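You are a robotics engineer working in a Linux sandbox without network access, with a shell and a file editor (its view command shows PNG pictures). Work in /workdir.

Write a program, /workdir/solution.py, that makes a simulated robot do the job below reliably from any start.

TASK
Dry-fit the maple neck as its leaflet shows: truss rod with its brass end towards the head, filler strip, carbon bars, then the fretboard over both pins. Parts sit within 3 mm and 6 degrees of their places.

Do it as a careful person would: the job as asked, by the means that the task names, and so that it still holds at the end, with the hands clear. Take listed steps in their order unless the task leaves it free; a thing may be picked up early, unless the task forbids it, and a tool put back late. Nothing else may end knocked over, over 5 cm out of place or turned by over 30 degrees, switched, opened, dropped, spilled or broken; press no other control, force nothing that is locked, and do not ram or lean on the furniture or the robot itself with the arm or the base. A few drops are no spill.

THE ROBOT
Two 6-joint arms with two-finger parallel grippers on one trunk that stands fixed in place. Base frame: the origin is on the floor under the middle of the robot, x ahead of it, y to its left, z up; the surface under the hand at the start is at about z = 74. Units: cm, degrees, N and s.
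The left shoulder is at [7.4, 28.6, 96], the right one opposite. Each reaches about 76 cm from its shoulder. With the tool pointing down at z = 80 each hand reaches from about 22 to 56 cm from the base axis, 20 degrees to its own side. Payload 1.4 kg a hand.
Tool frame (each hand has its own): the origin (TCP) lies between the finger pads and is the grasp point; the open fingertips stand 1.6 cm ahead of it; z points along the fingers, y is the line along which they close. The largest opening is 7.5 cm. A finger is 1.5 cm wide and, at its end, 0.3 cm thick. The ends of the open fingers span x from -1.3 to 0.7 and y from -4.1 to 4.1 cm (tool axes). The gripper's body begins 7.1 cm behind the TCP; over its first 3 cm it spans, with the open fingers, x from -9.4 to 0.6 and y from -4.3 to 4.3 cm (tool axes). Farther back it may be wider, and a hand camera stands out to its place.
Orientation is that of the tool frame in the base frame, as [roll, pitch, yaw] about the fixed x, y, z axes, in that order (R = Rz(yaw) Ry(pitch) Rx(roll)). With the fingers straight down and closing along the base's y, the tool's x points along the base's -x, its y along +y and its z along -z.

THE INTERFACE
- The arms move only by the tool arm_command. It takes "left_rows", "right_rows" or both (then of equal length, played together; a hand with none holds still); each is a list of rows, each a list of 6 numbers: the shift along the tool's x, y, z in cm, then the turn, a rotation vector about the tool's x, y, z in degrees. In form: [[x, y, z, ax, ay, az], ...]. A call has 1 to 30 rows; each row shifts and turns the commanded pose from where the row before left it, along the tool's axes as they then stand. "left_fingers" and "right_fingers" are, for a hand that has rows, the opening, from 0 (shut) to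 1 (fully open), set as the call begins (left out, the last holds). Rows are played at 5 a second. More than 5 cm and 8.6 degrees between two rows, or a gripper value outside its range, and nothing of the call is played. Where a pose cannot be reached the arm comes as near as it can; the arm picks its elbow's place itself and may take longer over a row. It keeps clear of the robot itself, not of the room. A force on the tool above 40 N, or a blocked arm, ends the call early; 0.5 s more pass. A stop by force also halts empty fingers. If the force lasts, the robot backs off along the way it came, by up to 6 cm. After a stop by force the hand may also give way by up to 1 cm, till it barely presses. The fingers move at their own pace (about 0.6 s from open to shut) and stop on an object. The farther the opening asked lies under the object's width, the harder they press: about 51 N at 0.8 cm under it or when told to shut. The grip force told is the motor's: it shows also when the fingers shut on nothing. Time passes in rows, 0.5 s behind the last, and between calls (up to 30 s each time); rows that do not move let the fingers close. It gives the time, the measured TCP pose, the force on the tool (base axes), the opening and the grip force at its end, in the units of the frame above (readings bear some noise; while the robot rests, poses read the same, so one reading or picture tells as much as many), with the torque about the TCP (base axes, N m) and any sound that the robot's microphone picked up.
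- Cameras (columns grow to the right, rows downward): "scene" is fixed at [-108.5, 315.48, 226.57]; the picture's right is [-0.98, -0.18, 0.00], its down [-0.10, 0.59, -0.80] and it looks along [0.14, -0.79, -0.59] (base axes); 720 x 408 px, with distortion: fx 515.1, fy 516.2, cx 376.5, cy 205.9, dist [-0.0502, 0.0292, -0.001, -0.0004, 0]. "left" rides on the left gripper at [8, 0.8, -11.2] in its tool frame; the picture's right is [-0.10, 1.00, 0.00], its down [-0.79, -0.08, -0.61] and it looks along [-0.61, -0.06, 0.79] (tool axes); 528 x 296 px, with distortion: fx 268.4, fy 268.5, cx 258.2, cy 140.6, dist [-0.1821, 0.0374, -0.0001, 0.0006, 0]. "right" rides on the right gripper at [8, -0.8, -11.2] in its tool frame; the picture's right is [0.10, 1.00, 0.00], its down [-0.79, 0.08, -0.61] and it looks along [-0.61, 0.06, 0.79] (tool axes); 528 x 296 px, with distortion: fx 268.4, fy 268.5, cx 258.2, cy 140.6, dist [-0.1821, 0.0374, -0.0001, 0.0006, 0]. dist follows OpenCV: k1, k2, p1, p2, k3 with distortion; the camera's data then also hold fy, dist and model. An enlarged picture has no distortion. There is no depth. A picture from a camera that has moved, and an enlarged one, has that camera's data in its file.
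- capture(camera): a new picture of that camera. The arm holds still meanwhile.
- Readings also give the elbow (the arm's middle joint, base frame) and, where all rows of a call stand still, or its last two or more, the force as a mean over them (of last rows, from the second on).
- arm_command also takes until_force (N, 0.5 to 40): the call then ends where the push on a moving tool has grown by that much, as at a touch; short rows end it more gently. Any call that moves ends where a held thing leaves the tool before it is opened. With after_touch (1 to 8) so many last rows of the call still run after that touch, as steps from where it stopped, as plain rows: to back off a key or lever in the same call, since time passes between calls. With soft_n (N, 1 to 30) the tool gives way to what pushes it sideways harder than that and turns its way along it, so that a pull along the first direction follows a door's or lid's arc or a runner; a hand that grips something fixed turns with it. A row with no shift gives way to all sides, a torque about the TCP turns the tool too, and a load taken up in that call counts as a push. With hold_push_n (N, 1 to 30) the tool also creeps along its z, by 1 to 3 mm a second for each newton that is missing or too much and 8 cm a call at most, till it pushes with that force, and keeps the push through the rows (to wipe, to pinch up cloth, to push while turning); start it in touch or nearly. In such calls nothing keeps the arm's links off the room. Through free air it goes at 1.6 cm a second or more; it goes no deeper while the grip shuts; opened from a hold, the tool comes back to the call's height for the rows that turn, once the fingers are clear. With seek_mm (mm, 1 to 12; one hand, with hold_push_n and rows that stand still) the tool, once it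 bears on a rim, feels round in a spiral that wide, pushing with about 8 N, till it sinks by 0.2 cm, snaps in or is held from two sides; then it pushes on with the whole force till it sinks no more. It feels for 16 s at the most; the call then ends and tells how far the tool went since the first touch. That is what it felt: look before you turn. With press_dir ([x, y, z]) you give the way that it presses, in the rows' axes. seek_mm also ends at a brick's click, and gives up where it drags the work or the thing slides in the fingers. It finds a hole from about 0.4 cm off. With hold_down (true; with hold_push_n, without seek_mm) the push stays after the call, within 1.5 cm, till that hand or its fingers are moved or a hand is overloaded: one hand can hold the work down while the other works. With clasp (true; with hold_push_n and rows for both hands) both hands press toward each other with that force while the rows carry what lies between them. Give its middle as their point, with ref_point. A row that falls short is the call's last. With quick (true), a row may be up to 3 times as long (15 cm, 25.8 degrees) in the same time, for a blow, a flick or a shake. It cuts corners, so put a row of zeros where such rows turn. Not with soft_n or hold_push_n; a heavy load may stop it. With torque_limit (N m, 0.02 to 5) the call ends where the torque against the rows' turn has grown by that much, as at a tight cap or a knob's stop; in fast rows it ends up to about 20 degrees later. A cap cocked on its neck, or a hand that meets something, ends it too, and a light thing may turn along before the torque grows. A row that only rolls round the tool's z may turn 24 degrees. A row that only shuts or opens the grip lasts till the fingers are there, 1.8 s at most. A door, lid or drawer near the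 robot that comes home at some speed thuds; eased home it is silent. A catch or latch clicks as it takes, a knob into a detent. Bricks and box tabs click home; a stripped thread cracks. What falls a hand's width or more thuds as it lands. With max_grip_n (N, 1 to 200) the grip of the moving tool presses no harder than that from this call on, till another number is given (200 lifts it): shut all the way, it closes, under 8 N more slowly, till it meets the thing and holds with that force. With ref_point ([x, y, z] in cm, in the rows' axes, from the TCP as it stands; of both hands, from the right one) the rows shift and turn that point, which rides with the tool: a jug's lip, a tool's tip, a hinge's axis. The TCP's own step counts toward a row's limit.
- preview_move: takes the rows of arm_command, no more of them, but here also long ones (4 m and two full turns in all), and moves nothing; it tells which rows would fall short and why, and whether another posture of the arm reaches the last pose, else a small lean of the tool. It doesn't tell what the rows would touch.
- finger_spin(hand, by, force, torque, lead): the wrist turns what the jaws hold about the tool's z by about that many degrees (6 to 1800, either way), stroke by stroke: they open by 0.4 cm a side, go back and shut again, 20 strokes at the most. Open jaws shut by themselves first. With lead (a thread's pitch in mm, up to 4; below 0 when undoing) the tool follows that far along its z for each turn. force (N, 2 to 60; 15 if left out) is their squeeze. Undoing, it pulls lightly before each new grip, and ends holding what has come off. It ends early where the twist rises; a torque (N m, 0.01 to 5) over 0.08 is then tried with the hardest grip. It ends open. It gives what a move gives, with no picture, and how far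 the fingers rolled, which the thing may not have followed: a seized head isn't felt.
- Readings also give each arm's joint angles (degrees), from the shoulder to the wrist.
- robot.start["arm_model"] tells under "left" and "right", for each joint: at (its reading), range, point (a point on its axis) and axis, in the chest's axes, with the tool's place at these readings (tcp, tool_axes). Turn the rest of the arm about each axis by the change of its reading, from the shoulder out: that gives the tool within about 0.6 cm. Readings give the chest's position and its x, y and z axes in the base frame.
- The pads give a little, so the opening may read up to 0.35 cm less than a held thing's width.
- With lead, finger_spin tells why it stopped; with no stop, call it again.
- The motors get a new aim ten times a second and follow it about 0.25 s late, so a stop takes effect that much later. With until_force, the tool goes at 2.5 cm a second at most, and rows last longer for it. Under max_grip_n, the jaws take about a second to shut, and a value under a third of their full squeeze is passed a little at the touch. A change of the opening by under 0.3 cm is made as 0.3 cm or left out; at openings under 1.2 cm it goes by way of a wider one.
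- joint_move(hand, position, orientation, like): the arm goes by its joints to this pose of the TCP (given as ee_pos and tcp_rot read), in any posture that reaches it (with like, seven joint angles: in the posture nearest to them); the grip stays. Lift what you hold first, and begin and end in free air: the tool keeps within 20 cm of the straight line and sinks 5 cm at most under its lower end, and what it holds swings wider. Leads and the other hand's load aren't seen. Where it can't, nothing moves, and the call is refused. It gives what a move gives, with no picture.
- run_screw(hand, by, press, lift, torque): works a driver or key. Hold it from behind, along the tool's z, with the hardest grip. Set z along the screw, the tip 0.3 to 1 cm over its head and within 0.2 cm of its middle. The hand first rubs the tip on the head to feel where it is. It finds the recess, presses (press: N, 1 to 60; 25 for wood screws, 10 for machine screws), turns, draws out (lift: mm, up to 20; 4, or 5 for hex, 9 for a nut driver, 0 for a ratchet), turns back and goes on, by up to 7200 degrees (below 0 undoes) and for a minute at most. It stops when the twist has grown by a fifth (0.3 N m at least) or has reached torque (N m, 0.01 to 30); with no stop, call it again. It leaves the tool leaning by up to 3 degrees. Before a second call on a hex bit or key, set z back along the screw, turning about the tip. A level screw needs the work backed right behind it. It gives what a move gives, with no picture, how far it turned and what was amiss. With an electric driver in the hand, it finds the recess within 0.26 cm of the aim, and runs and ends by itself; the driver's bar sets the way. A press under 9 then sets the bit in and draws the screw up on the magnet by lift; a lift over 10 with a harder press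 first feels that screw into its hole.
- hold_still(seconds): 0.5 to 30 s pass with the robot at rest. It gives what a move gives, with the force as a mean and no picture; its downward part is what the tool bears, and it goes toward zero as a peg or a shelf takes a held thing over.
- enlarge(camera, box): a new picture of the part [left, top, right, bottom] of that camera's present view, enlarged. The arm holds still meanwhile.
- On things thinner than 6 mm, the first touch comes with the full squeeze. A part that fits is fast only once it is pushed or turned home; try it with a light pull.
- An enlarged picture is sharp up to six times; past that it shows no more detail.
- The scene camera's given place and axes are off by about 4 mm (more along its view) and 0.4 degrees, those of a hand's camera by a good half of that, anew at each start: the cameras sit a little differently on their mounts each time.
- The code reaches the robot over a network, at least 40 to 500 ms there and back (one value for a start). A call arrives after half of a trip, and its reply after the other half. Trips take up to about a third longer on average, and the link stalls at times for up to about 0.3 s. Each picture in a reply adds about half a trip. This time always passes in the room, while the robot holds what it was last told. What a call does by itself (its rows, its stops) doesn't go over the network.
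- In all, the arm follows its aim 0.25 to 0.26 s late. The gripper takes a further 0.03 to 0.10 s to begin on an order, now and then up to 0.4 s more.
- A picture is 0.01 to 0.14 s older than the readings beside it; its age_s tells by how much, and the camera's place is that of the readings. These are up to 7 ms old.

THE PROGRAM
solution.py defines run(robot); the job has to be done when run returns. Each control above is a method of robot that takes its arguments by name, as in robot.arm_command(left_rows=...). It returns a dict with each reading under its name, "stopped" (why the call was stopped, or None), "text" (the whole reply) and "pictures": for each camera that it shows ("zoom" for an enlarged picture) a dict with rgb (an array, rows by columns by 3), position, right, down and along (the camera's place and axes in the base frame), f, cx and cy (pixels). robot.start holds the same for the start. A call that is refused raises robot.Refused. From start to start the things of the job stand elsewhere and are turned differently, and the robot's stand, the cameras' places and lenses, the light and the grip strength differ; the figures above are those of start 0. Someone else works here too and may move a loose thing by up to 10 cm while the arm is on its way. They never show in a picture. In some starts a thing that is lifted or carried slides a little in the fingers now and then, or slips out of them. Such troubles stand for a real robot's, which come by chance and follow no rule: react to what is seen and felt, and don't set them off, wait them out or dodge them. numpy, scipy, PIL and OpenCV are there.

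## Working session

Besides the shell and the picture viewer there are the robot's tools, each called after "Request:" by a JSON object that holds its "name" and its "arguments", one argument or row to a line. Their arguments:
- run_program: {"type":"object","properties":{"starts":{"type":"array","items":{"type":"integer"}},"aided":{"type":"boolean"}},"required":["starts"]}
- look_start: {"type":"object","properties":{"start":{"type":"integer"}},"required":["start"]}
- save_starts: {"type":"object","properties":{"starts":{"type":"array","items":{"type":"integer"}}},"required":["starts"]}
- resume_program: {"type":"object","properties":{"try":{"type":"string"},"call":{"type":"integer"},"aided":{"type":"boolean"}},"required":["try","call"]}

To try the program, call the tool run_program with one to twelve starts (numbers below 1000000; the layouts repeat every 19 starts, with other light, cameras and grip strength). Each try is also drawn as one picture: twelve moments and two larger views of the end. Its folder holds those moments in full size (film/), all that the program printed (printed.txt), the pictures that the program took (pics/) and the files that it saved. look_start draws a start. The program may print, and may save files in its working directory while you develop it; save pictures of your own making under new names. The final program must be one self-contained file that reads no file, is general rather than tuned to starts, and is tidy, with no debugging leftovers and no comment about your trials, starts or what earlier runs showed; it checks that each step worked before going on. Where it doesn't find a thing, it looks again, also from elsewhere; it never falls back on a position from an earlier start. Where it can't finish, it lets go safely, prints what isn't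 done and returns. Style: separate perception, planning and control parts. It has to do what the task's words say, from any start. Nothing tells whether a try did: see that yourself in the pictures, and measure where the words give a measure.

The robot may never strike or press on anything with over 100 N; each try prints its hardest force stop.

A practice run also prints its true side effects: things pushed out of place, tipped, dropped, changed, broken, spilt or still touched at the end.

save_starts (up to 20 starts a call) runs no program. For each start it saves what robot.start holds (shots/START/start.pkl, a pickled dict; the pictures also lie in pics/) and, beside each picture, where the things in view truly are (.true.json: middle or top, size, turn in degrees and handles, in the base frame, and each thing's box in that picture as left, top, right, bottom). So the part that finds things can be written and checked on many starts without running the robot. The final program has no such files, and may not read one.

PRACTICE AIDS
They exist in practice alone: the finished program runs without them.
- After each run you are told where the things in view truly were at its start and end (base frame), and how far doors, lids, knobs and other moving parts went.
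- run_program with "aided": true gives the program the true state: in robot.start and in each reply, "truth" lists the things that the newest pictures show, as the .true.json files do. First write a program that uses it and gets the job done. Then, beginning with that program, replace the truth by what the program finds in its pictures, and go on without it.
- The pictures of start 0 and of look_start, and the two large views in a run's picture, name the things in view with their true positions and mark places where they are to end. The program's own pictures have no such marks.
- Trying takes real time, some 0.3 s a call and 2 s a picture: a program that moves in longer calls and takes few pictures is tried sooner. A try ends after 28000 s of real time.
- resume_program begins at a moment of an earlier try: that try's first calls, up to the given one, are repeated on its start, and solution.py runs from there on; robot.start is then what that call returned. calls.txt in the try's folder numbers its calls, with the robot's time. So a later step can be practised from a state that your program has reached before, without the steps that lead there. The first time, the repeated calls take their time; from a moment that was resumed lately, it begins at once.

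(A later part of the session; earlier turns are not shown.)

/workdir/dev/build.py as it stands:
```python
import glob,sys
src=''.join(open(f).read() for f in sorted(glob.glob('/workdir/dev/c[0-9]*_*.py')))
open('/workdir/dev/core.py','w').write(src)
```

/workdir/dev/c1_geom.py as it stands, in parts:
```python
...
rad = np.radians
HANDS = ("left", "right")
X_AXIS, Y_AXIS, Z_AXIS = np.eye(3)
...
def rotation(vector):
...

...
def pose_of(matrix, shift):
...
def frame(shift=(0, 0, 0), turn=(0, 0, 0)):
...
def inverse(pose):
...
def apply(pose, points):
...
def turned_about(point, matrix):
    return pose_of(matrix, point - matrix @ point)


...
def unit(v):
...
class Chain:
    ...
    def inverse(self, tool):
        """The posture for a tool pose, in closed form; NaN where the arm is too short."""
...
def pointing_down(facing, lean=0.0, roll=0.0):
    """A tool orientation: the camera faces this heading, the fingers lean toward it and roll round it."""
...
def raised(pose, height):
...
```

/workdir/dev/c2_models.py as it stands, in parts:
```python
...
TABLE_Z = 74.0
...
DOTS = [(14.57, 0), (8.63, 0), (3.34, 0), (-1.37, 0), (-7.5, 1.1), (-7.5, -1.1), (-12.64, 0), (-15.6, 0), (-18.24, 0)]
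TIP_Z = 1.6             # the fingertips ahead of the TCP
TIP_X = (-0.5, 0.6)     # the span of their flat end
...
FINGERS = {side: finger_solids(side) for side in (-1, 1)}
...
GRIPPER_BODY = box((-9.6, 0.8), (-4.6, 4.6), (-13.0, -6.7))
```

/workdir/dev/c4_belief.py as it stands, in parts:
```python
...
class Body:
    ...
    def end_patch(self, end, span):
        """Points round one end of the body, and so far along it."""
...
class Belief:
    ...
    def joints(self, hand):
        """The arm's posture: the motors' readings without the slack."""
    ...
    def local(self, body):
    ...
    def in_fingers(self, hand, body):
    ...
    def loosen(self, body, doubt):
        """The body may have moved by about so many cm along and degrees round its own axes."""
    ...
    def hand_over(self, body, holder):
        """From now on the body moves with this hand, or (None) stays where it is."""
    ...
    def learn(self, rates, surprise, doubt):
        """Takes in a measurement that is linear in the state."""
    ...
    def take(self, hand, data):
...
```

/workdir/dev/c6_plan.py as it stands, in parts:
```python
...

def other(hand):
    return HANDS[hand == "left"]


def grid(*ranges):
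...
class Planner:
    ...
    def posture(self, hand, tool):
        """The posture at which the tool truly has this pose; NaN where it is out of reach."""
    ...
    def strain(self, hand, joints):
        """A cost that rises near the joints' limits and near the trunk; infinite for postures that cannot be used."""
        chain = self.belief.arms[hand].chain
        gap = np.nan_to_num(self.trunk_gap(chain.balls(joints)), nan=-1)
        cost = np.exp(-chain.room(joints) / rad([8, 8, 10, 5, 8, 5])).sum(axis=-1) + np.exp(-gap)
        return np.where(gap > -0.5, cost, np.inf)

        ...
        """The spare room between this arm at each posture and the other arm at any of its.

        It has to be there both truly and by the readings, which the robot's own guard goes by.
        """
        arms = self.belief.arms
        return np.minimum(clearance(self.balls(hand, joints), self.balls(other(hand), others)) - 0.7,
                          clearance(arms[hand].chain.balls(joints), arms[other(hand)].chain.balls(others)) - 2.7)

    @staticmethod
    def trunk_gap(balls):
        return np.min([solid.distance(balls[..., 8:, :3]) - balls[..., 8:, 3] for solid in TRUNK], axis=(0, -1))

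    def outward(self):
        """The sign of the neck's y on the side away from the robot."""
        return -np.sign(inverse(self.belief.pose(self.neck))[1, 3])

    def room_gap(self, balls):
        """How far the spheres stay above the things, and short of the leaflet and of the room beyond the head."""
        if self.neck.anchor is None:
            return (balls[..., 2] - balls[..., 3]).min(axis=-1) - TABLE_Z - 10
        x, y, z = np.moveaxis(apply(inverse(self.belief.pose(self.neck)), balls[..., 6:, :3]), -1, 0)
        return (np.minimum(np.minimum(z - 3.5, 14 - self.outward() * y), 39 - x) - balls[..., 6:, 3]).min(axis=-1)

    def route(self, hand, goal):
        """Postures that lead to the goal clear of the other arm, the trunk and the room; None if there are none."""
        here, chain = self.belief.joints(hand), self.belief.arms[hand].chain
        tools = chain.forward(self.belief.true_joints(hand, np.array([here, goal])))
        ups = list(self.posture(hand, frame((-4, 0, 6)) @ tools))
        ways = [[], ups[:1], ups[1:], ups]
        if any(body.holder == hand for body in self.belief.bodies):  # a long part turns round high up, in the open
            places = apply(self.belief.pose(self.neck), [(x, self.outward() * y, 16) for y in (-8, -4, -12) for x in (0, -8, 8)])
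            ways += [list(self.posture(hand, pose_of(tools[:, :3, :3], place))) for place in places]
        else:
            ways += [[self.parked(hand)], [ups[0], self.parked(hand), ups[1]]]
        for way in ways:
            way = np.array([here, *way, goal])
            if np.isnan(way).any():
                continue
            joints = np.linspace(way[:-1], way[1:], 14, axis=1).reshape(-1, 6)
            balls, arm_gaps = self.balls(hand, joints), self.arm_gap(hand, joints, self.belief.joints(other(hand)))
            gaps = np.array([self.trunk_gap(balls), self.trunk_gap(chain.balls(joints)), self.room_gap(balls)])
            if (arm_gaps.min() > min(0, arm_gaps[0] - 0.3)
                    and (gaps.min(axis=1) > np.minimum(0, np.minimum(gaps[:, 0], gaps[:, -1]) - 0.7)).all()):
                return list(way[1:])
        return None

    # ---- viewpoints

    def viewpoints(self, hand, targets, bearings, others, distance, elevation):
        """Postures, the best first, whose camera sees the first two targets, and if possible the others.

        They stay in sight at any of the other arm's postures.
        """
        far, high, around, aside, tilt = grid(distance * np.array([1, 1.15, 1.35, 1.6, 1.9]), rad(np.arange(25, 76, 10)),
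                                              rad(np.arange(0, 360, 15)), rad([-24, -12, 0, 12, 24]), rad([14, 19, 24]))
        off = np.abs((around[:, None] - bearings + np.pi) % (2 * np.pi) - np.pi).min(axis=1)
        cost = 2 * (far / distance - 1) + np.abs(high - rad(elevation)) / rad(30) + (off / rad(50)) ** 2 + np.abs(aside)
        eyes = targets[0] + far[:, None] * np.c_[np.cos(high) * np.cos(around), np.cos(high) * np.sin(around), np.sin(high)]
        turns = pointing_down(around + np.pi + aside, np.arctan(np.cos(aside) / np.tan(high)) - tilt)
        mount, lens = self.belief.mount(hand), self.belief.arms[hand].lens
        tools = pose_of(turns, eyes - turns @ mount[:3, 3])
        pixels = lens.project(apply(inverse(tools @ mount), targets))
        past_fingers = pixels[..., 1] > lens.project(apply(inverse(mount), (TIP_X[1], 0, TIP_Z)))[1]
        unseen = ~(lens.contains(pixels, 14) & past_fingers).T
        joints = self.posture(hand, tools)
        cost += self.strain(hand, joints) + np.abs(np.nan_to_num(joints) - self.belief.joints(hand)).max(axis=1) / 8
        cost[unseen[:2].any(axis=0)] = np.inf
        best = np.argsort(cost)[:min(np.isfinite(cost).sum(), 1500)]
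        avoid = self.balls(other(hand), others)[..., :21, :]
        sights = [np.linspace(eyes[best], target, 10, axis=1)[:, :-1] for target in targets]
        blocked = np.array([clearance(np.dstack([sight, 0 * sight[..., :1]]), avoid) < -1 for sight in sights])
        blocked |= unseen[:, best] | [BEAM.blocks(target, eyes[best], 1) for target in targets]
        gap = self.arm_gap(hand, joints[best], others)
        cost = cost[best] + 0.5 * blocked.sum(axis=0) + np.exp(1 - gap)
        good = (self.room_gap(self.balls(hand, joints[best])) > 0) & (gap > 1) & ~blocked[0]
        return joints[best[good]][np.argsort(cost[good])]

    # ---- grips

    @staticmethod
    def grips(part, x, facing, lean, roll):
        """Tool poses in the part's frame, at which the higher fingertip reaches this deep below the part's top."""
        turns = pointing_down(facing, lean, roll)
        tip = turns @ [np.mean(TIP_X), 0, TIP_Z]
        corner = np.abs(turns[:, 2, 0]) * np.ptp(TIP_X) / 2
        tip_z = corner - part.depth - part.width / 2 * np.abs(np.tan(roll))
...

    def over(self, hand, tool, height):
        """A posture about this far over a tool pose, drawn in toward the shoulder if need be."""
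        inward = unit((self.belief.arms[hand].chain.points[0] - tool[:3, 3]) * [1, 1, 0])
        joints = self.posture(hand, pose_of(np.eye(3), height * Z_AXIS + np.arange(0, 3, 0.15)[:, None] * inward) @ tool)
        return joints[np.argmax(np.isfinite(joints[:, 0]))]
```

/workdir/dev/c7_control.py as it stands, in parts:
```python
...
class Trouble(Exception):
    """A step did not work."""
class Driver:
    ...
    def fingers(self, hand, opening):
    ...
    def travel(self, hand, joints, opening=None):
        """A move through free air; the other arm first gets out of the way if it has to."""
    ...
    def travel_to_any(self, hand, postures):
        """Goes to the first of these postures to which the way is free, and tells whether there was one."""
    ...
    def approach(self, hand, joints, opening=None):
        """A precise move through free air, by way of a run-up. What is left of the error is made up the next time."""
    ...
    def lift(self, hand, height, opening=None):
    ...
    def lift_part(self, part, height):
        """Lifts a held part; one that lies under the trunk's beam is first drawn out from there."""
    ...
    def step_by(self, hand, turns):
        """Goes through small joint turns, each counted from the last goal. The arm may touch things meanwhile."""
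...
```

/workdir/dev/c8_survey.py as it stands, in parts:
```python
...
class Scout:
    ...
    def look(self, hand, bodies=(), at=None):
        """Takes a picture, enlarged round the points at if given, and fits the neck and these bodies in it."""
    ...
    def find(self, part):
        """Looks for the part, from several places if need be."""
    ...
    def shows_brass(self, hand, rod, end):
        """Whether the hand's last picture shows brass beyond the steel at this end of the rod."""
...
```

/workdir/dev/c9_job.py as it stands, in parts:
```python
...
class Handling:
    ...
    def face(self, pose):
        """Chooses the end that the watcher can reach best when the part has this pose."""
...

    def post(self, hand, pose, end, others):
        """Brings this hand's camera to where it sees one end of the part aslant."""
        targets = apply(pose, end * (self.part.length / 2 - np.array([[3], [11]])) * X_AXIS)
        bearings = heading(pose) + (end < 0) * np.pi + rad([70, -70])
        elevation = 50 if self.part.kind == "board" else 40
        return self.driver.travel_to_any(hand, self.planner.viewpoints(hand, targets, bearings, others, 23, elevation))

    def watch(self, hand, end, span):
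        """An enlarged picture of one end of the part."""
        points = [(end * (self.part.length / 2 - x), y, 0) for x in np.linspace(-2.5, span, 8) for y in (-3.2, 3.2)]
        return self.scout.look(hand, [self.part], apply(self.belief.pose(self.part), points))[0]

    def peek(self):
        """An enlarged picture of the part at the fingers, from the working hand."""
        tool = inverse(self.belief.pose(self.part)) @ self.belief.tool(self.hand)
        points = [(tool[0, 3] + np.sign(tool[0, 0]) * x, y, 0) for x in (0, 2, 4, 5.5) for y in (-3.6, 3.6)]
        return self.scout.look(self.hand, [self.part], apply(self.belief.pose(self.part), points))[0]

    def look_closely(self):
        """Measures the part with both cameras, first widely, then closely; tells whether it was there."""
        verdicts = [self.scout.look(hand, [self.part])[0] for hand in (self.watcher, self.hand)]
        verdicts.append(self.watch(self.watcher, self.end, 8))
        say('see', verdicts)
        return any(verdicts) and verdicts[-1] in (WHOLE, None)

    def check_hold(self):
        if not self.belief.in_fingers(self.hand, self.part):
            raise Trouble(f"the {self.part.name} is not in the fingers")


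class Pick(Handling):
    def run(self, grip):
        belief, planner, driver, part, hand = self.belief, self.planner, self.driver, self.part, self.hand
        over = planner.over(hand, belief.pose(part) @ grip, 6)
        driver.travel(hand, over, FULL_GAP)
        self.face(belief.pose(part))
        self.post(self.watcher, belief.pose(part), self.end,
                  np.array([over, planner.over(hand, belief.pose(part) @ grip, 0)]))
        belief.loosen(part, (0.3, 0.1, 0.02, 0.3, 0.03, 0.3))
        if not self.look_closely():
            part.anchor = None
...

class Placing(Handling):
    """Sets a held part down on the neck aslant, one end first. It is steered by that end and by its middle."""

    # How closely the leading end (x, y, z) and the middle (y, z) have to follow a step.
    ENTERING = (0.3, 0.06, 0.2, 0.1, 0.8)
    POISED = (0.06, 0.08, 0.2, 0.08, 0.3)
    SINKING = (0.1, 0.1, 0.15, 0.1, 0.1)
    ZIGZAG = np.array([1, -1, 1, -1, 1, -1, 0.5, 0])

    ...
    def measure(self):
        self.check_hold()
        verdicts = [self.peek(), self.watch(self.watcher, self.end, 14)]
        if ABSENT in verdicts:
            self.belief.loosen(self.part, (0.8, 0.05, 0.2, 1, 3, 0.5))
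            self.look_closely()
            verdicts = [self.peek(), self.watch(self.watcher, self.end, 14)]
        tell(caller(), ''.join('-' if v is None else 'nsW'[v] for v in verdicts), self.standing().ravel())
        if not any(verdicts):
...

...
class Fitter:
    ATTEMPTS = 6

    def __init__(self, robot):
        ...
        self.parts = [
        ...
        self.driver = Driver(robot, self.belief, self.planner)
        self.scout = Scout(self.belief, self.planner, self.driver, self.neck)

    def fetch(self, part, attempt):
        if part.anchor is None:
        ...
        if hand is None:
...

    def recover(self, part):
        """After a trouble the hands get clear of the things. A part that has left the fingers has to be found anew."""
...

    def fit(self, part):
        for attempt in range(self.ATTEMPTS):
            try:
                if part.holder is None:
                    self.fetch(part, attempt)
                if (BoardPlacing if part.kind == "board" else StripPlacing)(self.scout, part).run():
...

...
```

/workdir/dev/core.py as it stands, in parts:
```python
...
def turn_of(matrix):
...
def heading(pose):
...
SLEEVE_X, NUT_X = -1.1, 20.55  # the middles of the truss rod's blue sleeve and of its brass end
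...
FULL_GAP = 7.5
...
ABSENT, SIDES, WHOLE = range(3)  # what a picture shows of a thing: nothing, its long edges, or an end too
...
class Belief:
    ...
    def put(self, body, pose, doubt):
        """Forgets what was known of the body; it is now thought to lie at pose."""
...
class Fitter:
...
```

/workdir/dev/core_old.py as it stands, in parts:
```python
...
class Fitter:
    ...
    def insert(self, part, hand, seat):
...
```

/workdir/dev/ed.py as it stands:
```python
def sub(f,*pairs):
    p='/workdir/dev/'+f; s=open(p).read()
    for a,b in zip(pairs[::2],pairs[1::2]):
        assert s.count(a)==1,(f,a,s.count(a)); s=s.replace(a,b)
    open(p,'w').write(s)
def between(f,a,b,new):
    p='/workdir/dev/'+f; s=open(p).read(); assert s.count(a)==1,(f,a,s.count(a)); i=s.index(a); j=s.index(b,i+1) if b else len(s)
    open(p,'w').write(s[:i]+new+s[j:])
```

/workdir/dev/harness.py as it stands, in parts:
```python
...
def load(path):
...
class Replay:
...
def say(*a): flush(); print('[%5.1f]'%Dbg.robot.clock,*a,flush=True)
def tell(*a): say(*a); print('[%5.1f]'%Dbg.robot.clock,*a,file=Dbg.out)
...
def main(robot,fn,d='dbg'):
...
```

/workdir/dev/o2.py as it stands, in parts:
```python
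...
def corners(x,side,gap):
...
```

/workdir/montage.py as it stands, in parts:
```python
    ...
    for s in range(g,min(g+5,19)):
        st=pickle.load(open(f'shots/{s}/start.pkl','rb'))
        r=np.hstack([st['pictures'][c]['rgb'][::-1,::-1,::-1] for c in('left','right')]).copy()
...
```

View /workdir/v/s.png

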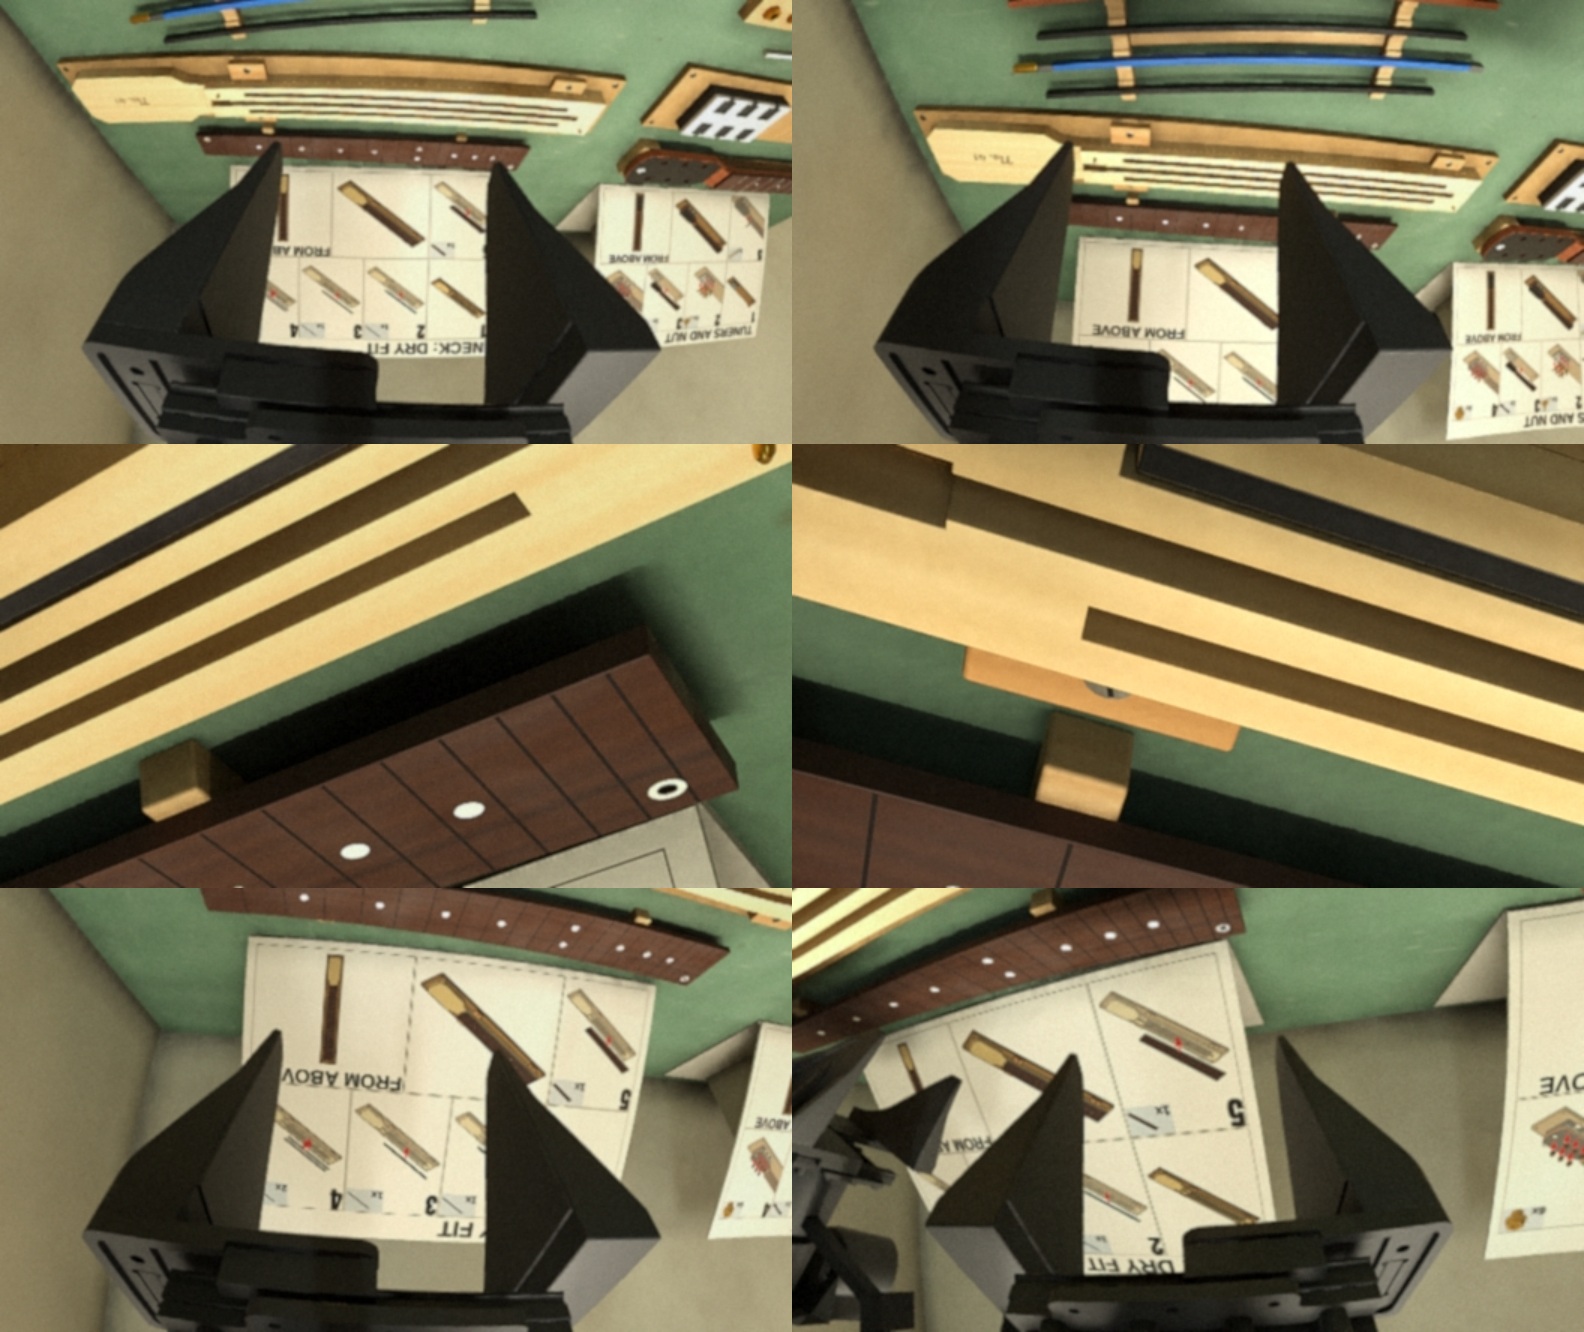

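```bash
cd /workdir/dev && PYTHONPATH=. python3 - <<'E'
from ed import *
sub('c6_plan.py','past_fingers = pixels[..., 1] > lens','past_fingers = pixels[..., 1] < lens',
'''        cost = np.exp(-chain.room(joints) / rad([8, 8, 10, 5, 8, 5])).sum(axis=-1) + np.exp(-gap)
''','''        cost = np.exp(-chain.room(joints) / rad([8, 8, 7, 5, 8, 5])) @ [1, 1, 6, 1, 1, 1] + np.exp(-gap)
''')
sub('c2_models.py','''TIP_Z = 1.6 ''','''JIG_HALF_WIDTH = 5.0    # the jig's plate and clamps reach this far from the neck's middle
SUPPORT_X = 13.0        # the board's rest bears it this far from its middle
TIP_Z = 1.6 ''')
between('c6_plan.py','    @staticmethod\n    def grips(','    def over(','''    @staticmethod
    def grips(part, x, facing, lean, roll, depth):
        """Tool poses in the part's frame, at which the higher fingertip reaches this deep below the part's top."""
        turns = pointing_down(facing, lean, roll)
        tip = turns @ [np.mean(TIP_X), 0, TIP_Z]
        corner = np.abs(turns[:, 2, 0]) * np.ptp(TIP_X) / 2
        tip_z = corner - depth - part.width / 2 * np.abs(np.tan(roll))
        pad = tip - turns[:, :, 2] * ((tip_z + part.depth / 2) / turns[:, 2, 2])[:, None]
        return pose_of(turns, np.c_[x - pad[:, 0], -pad[:, 1], tip_z - tip[:, 2]])

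    def choose_grip(self, part, pose):
        """The cost, hand and grip that take the part at this pose with most ease, and can set it on its seat if any can.

        The board may lie beyond the reach of a square grip, so askew ones count too, at a price. One that is rolled
        goes as deep as the table allows.
        """
        slants = (np.arange(-6, 6.1, 2), np.arange(-12, 13, 3), np.arange(-10, 11, 2.5)) if part.kind == "board" else ([0],) * 3
        facing, lean, shift, yaw, roll = grid((0, np.pi), rad(np.arange(-32, 35, 6)), slants[0], rad(slants[1]), rad(slants[2]))
        room = pose[2, 3] - TABLE_Z - 0.15 - (part.width + 0.7) * np.abs(np.tan(roll))
        grips = self.grips(part, part.balance + shift, facing + yaw, lean, roll, np.where(roll, np.minimum(room, 0.9), part.depth))
        price = (lean / rad(30)) ** 2 + np.abs(shift) / 1.5 + np.abs(yaw) / rad(3)
        price += np.where(roll, np.where(room > 0.5, 2 + np.abs(roll) / rad(3), np.inf), 0)
        seat, best = self.belief.pose(self.neck) @ frame((*part.seat[:2], 1)), (np.inf, None, None)
        for hand in HANDS:
            # An arm that reaches along the neck has the least fine control over a part's place along it.
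            along = unit((seat[:3, 3] - self.belief.arms[hand].chain.points[0]) * [1, 1, 0]) @ seat[:3, 0]
            cost = price + along ** 4 + self.strain(hand, self.posture(hand, pose @ grips))
            chosen = np.argsort(cost)[:min(np.isfinite(cost).sum(), 60)]
            if len(chosen):
                tools = np.array([raised(seat, -1), raised(seat, 4), raised(pose, 3)]) @ grips[chosen, None]
                cost = cost[chosen] + np.minimum(self.strain(hand, self.posture(hand, tools)), (10, 10, 3)).sum(axis=1) / 2
                best = min(best, (cost.min(), hand, grips[chosen[cost.argmin()]]), key=lambda item: item[0])
        return best

    def choose_swing(self, board):
        """Where to pull on the board's far edge, and its pose afterwards, if that makes it easier to take; else None.

        Pulled on one side, it swings about its rest's support on the other, till its end is close to the jig.
        """
        pose = self.belief.pose(board)
        cost, swing = self.choose_grip(board, pose)[0] - 1.5, None
        if cost < 3:
            return None
        far = -np.sign(inverse(pose)[1, 3])
        for side in (-1, 1):
            swung = pose @ turned_about(-side * SUPPORT_X * X_AXIS, rotation(np.outer(rad(np.arange(1, 17)), -0.5 * side * far * Z_AXIS)))
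            ends = apply(inverse(self.belief.pose(self.neck)) @ swung, [(20 * side, -far * (2.63 - 0.28 * side), 0)])[:, 0]
            for new_pose in swung[np.abs(ends[:, 1]) > JIG_HALF_WIDTH + 0.1][-1:]:
                new_cost = self.choose_grip(board, new_pose)[0]
                if new_cost < cost:
                    cost, swing = new_cost, ((9 * side, far * (2.63 - 0.13 * side)), new_pose)
        return swing

    def choose_hook(self, board, point):
        """The hand, and the pose in the board's frame, at which the shut fingers stand just behind this point of its edge."""
        facing, yaw, lean, roll = grid((0, np.pi), rad(np.arange(-30, 31, 10)), rad(np.arange(-30, 31, 6)), rad(np.arange(-40, 41, 4)))
        turns, far = pointing_down(facing + yaw, lean, roll), np.sign(point[1])
        ends = np.array([FINGERS[side][0].corners.reshape(2, 4, 3) for side in FINGERS])
        outline = np.linspace(ends[:, 0], ends[:, 1], 12).reshape(-1, 3) @ np.swapaxes(turns, 1, 2)
        height = -0.9 - outline[..., 2].min(axis=1)
        inner = np.where(outline[..., 2] + height[:, None] < 0, far * outline[..., 1], np.inf).min(axis=1)
        hooks = pose_of(turns, np.c_[point[0] - TIP_Z * turns[:, 0, 2], point[1] + far * (HOOK_GAP - inner), height])
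        bulk = np.r_[GRIPPER_BODY.corners, [(11, y, -11) for y in (-3, 3)]]
        price = (lean / rad(30)) ** 2 + (roll / rad(22)) ** 2 + (yaw / rad(30)) ** 2
        price[apply(hooks, bulk)[..., 2].min(axis=1) < 1] = np.inf
        costs = np.array([price + self.strain(hand, self.posture(hand, self.belief.pose(board) @ hooks)) for hand in HANDS])
        hand, index = np.unravel_index(costs.argmin(), costs.shape)
        return (HANDS[hand], hooks[index]) if np.isfinite(costs.min()) else (None, None)

''')
sub('c6_plan.py','''def other(hand):''','''HOOK_GAP = 0.6  # shut fingers that are to pull on an edge come down this far behind it


def other(hand):''')
sub('c1_geom.py','''    return pose_of(matrix, point - matrix @ point)''','''    return pose_of(matrix, point - matrix @ point)''')
E
python3 build.py; cat > /tmp/a.py <<'E'
import sys; sys.path.insert(0,'/workdir/dev')
from harness import *
import json,glob
def desc(F,h,T,g):
    if h is None: return 'none'
    q=F.planner.posture(h,T@g); R=g[:3,:3]
    return '%s x%.1f roll %.1f tilt %.0f yaw %.0f q %s'%(h[0],apply(g,TIP_Z*Z_AXIS)[0],np.degrees(np.arcsin(R[2,1])),np.degrees(np.arcsin(R[2,0])),np.degrees(np.arctan(R[0,1]/R[1,1])),np.degrees(q).round().astype(int))
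for s in range(19):
    st=pickle.load(open(f'shots/{s}/start.pkl','rb'))
    d=json.load(open(glob.glob(f'shots/{s}/pics/*scene.true.json')[0])); L=d if isinstance(d,list) else d.get('things',d)
    t=[t for t in L if t['name']=='slotted fretboard'][0]
    class R: start=st
    F=Fitter(R); part=F.parts[-1]
    P=frame((*t['centre'][:2],75.8),rad(t['yaw'])*Z_AXIS)
    F.belief.put(part,P,np.ones(6)); F.belief.put(F.neck,P@frame((0,-11.5,1.6)),np.ones(6))
    t0=time.time(); c,h,g=F.planner.choose_grip(part,P); t1=time.time()
    print(s,t['centre'][:2],t['yaw'],'%.1f'%c,desc(F,h,P,g),'%.1fs'%(t1-t0))
    sw=F.planner.choose_swing(part)
    if sw:
        c,h,g=F.planner.choose_grip(part,sw[1]); print('     swing',sw[0],sw[1][:2,3],'%.1f'%c,desc(F,h,sw[1],g))
        h,g=F.planner.choose_hook(part,sw[0]); print('     hook',desc(F,h,P,g),'%.1fs'%(time.time()-t1))
E
cd ..; python3 /tmp/a.py
```

```text
0 [56.1, 0.8] -87.0 2.7 l x-0.9 roll 0.0 tilt -34 yaw 0 q [ 24  70  39  51  60 -59] 0.3s
1 [44.4, -41.7] -135.0 0.2 r x-1.0 roll 0.0 tilt 2 yaw 0 q [-10  46  85  47  92 -55] 0.3s
2 [59.7, -13.9] -92.0 3.1 r x-0.9 roll 0.0 tilt 32 yaw 3 q [  4  73  42  56  58 101] 0.3s
3 [59.4, -8.1] -90.0 4.1 r x-0.9 roll 0.0 tilt 32 yaw 3 q [ 10  76  37  56  59 105] 0.3s
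4 [46.4, 25.9] -48.0 0.6 l x-0.9 roll 0.0 tilt 2 yaw 0 q [  9  47  84  48  91 -39] 0.3s
5 [65.0, -15.0] -91.0 11.2 r x-1.2 roll 10.0 tilt 31 yaw 9 q [  4  77  37  45  61 105] 0.3s
     swing (9, np.float64(2.5)) [ 63.42 -14.88] 6.4 r x-0.9 roll 0.0 tilt 32 yaw 9 q [  3  74  41  50  60 114]
     hook r x9.0 roll 28.0 tilt 0 yaw 0 q [ 2 67 50 31 91 92] 1.4s
6 [53.3, 23.5] -45.0 0.8 l x-0.9 roll 0.0 tilt -4 yaw 0 q [  9  59  60  55  88 -36] 0.3s
7 [56.4, 21.9] -45.0 1.0 l x-0.9 roll 0.0 tilt -10 yaw 0 q [  9  62  53  54  84 -35] 0.3s
8 [65.1, -10.8] -88.0 13.3 r x-1.2 roll 10.0 tilt 31 yaw 12 q [  8  78  35  43  62 110] 0.3s
     swing (9, np.float64(2.5)) [ 63.51 -10.76] 8.3 r x-1.2 roll 10.0 tilt 31 yaw 0 q [  8  77  36  46  61 104]
     hook r x9.0 roll 28.0 tilt 5 yaw 10 q [  6  69  47  31  90 102] 1.3s
9 [64.7, 0.7] -91.0 19.0 l x-6.7 roll -10.0 tilt 31 yaw -9 q [ 10  81  29  47  63 110] 0.3s
     swing (-9, np.float64(2.76)) [63.34  0.65] 10.9 l x-4.7 roll -10.0 tilt 31 yaw 0 q [ 12  76  39  42  62 109]
     hook l x-9.0 roll -32.0 tilt 5 yaw 0 q [ 14  72  43  28  91 101] 1.4s
10 [56.1, -12.9] -88.0 0.6 r x-0.9 roll 0.0 tilt 14 yaw 0 q [11 66 49 59 76 99] 0.3s
11 [60.6, -7.2] -88.0 7.1 r x-1.2 roll 10.0 tilt 26 yaw 0 q [ 13  73  42  47  66 102] 0.3s
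     swing (9, np.float64(2.5)) [59.01 -7.16] 2.2 r x-0.9 roll 0.0 tilt 32 yaw 0 q [ 11  72  45  50  59 109]
     hook r x9.0 roll 20.0 tilt 0 yaw 0 q [10 67 49 41 93 98] 1.3s
12 [55.8, -10.9] -89.0 0.8 r x-0.9 roll 0.0 tilt 14 yaw 0 q [ 13  66  50  58  76 102] 0.3s
13 [61.4, -9.4] -92.0 6.9 r x-1.2 roll 10.0 tilt 26 yaw 0 q [ 11  71  46  44  67 104] 0.3s
     swing (9, np.float64(2.5)) [59.82 -9.25] 2.3 r x-0.9 roll 0.0 tilt 32 yaw 0 q [  9  70  49  47  60 111]
     hook r x9.0 roll 20.0 tilt 0 yaw 0 q [ 8 65 52 40 93 99] 1.3s
14 [56.1, -4.4] -90.0 2.2 r x-0.9 roll 0.0 tilt 26 yaw 0 q [ 16  69  48  52  65 108] 0.3s
15 [54.6, -18.1] -88.0 0.2 r x-0.9 roll 0.0 tilt 2 yaw 0 q [ 9 60 59 58 88 97] 0.3s
16 [60.1, -13.4] -92.0 3.6 r x-0.9 roll 0.0 tilt 32 yaw 3 q [  4  75  38  57  58 101] 0.3s
17 [64.7, -0.4] -90.0 27.3 l x-6.7 roll -10.0 tilt 31 yaw -9 q [ 11  79  32  44  63 112] 0.3s
     swing (-9, np.float64(2.76)) [63.34 -0.47] 11.1 l x-4.7 roll -10.0 tilt 31 yaw 0 q [ 13  76  40  40  63 112]
     hook l x-9.0 roll -32.0 tilt 5 yaw 0 q [ 16  73  43  29  92 103] 1.3s
18 [65.9, -14.7] -87.0 inf none 0.3s
     swing (9, np.float64(2.5)) [ 64.31 -14.69] 9.2 r x-1.2 roll 10.0 tilt 26 yaw 6 q [  5  74  41  45  67 106]
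     hook r x9.0 roll 32.0 tilt 0 yaw 0 q [ 2 70 48 27 89 89] 1.3s
```

```bash
cd /workdir/dev && PYTHONPATH=. python3 - <<'E'
from ed import *
between('c6_plan.py','''        The board may lie beyond the reach of a square grip''','''        seat, best = self.belief.pose(self.neck) @ frame((*part.seat[:2], 1))''','''        The board may lie beyond the reach of a square grip, so askew ones count too, at a price. They go as deep as
        the table allows, and serve only to bring it nearer.
        """
        slants = (np.arange(-6, 6.1, 2), np.arange(-12, 13, 3), np.arange(-10, 11, 2.5)) if part.kind == "board" else ([0],) * 3
        facing, lean, shift, yaw, roll = grid((0, np.pi), rad(np.arange(-32, 35, 6)), slants[0], rad(slants[1]), rad(slants[2]))
        askew = (roll != 0) | (np.abs(yaw) > rad(4))
        room = pose[2, 3] - TABLE_Z - 0.15 - (part.width + 0.7) * np.abs(np.tan(roll))
        depth = np.where(askew, np.minimum(room, 0.9), part.depth)
        grips = self.grips(part, part.balance + shift, facing + yaw, lean, roll, depth)
        price = (lean / rad(30)) ** 2 + np.abs(shift) / 1.5 + np.abs(yaw) / rad(2.5) + np.abs(roll) / rad(4) + (roll / rad(7)) ** 4 / 3
        price += np.where(askew, np.where(room > 0.5, 2, np.inf), 0)
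''')
between('c9_job.py','    def post(self','class Placing(','''    def post(self, hand, pose, end, others):
        """Brings this hand's camera to where it sees one end of the part aslant."""
        targets = apply(pose, end * (self.part.length / 2 - np.array([[1], [-2], [-5], [6], [11]])) * X_AXIS)
        bearings = heading(pose) + (end < 0) * np.pi + rad([70, -70])
        elevation = 50 if self.part.kind == "board" else 40
        return self.driver.travel_to_any(hand, self.planner.viewpoints(hand, targets, bearings, others, 23, elevation))

    def watch(self, hand, end, span):
        """An enlarged picture of one end of the part."""
        return self.scout.look(hand, [self.part], apply(self.belief.pose(self.part), self.part.end_patch(end, span)))[0]

    def peek(self):
        """An enlarged picture of the part at the fingers, from the working hand."""
        tool = inverse(self.belief.pose(self.part)) @ self.belief.tool(self.hand)
        points = [(tool[0, 3] + np.sign(tool[0, 0]) * x, y, 0) for x in (0, 2, 4, 5.5) for y in (-3.6, 3.6)]
        return self.scout.look(self.hand, [self.part], apply(self.belief.pose(self.part), points))[0]

    def look_closely(self):
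        """Measures the part with both cameras, first widely, then closely; tells whether it was there."""
        verdicts = [self.scout.look(hand, [self.part])[0] for hand in (self.watcher, self.hand)]
        verdicts.append(self.watch(self.watcher, self.end, 8))
        say('see', verdicts)
        return any(verdicts) and verdicts[-1] not in (ABSENT, ENDLESS)

    def check_hold(self):
        if not self.belief.in_fingers(self.hand, self.part):
            raise Trouble(f"the {self.part.name} is not in the fingers")

    def lose(self):
        self.part.anchor = None
        raise Trouble(f"the {self.part.name} is no longer where it was")


class Reaching(Handling):
    """Brings the fingers to a pose in the frame of a part that lies at rest."""

    def arrive(self, goal, opening):
        belief, planner, part, hand = self.belief, self.planner, self.part, self.hand
        over = planner.over(hand, belief.pose(part) @ goal, 6)
        self.driver.travel(hand, over, opening)
        self.face(belief.pose(part))
        self.post(self.watcher, belief.pose(part), self.end, np.array([over, planner.over(hand, belief.pose(part) @ goal, 0)]))
        belief.loosen(part, (0.3, 0.1, 0.02, 0.3, 0.03, 0.3))
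        if not self.look_closely():
            self.lose()

    def reach_down(self, goal, opening, within):
        belief, part, hand = self.belief, self.part, self.hand
        for height in (1.5, 0, 0, 0, 0, 0):
            self.driver.approach(hand, self.planner.over(hand, belief.pose(part) @ goal, height), opening)
            if not self.peek():
                self.lose()
            miss = apply(inverse(belief.pose(part)) @ belief.tool(hand), TIP_Z * Z_AXIS) - apply(goal, TIP_Z * Z_AXIS)
            say('grasp miss', miss)
            if (np.abs(miss) < within).all():
                return
        if (np.abs(miss) > 2 * np.array(within)).any():
            raise Trouble(f"the fingers did not get to the {part.name}")


class Swing(Reaching):
    """Pulls one side of the board nearer with the shut fingers."""

    def run(self, point, hook, swung):
        belief, part, hand = self.belief, self.part, self.hand
        pull = apply(inverse(belief.pose(part)) @ swung, (*point, 0)) - (*point, 0)
        self.arrive(hook, 0)
        self.reach_down(hook, 0, (0.8, 0.3, 0.25))
        tool = belief.tool(hand)
        gap = HOOK_GAP + np.sign(point[1]) * (inverse(belief.pose(part)) @ tool - hook)[1, 3]
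        shift = belief.pose(part)[:3, :3] @ (pull + gap * unit(pull))
        path = self.planner.posture(hand, pose_of(np.eye(3), np.outer([0.5, 1], shift)) @ tool)
        self.driver.step_by(hand, path - belief.joints(hand))
        self.driver.lift(hand, 5)
        belief.put(part, swung, (0.5, 0.5, 0.03, 0.5, 0.05, 2))
        if not self.look_closely():
            self.lose()
        tell('swung', (inverse(swung) @ belief.pose(part))[:3, 3], np.degrees(turn_of(inverse(swung) @ belief.pose(part))))


class Pick(Reaching):
    def run(self, grip):
        belief, driver, part, hand = self.belief, self.driver, self.part, self.hand
        self.arrive(grip, FULL_GAP)
        if part.kind == "rod" and self.scout.shows_brass(self.watcher, part, self.end) != (self.end > 0):
            turned = belief.pose(part) @ turned_about(SLEEVE_X * X_AXIS, rotation(np.pi * Z_AXIS))
            belief.put(part, turned, (0.3, 0.2, 0.03, 0.5, 0.05, 0.5))
            raise Trouble("the truss rod lies the other way round")
        self.reach_down(grip, part.width + 1.7, (0.5, 0.2, 0.15 * part.height))
        driver.fingers(hand, 0)
        say('gap', belief.arms[hand].gap)
        self.check_hold()
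        self.take_hold()
        self.peek()
        driver.lift_part(part, 6)
        self.check_hold()
        belief.loosen(part, (0.1, 0.02, 0.05, 0.5, 1.0, 0.3))
        self.peek()
        self.look_closely()
        tell(part.name, 'in hand', belief.arms[hand].gap, (inverse(belief.local(part)) @ inverse(grip))[:3, 3], np.degrees(turn_of(belief.local(part) @ grip)))

    def take_hold(self):
        """The part now rides with the hand; a strip is squared up between the pads."""
        belief, part = self.belief, self.part
        belief.hand_over(part, self.hand)
        belief.loosen(part, (0.08, 0.3, 0.06, 4, 0.3, 2))
        if part.kind != "board":
            closing = belief.local(part)[1]  # the tool's y in the part's axes, and the part's offset along it
            rates = np.zeros((3, len(belief.state)))
            rates[:, part.slot] = np.eye(6)[[1, 3, 5]]
            surprise = np.sign(closing[1]) * np.array([-closing[3], closing[2], -closing[0]])
            belief.learn(rates, surprise, (0.03, rad(1.0), rad(0.3)))


''')
between('c9_job.py','    def fetch(self','    def recover(','''    def fetch(self, part):
        if part.anchor is None:
            self.scout.find(part)
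        if part.kind == "board" and not self.swung:
            self.swing(part)
        _, hand, grip = self.planner.choose_grip(part, self.belief.pose(part))
        if hand is None:
            part.anchor = None
            raise Trouble(f"the {part.name} is out of reach")
        tell(part.name, hand, self.belief.pose(part)[:3, 3], 'grip', grip[:3, 3], np.degrees(turn_of(grip @ inverse(frame(turn=pointing_down(np.pi * (grip[0, 0] > 0)))))))
        Pick(self.scout, part, hand).run(grip)

    def swing(self, board):
        """Draws the board nearer if it lies far away."""
        point, swung = self.planner.choose_swing(board)
        hand, hook = self.planner.choose_hook(board, point) if point else (None, None)
        if hand:
            tell('swing', hand, self.belief.pose(board)[:3, 3], (inverse(self.belief.pose(self.neck)) @ self.belief.pose(board))[:3, 3], swung[:3, 3])
            Swing(self.scout, board, hand).run(point, hook, swung)
            self.swung = True

''')
sub('c9_job.py','self.fetch(part, attempt)','self.fetch(part)','for attempt in range(self.ATTEMPTS)','for _ in range(self.ATTEMPTS)','ATTEMPTS = 6','ATTEMPTS = 8',
'''        self.scout = Scout(self.belief, self.planner, self.driver, self.neck)
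''','''        self.scout = Scout(self.belief, self.planner, self.driver, self.neck)
        self.swung = False
''',"'nsW'[v]","'nesW'[v]")
sub('c6_plan.py','''if that makes it easier to take; else None.''','''if that makes it easier to take.''',
'''        cost, swing = self.choose_grip(board, pose)[0] - 1.5, None
        if cost < 3:
            return None
''','''        cost, swing = self.choose_grip(board, pose)[0] - 1.5, (None, None)
        if cost < 3:
            return swing
''')
E
python3 build.py; cd ..; python3 /tmp/a.py | grep -A2 -E "^(5|8|9|11|17|18) "; cat > solution.py <<'E'
import sys; sys.path.insert(0,'/workdir/dev')
from harness import *
def job(robot):
    F=Fitter(robot); F.parts=F.parts[4:]; F.ATTEMPTS=4; F.run()
def run(robot): main(robot,job)
if __name__=='__main__': main(Replay(sys.argv[1]+'/rec.pkl'),job,'/workdir/v/dbg')
E
```

```text
Traceback (most recent call last):
  File "/tmp/a.py", line 20, in <module>
    c,h,g=F.planner.choose_grip(part,sw[1]); print('     swing',sw[0],sw[1][:2,3],'%.1f'%c,desc(F,h,sw[1],g))
          ~~~~~~~~~~~~~~~~~~~~~^^^^^^^^^^^^
  File "/workdir/dev/core.py", line 1071, in choose_grip
    room = pose[2, 3] - TABLE_Z - 0.15 - (part.width + 0.7) * np.abs(np.tan(roll))
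           ~~~~^^^^^^
TypeError: 'NoneType' object is not subscriptable
```

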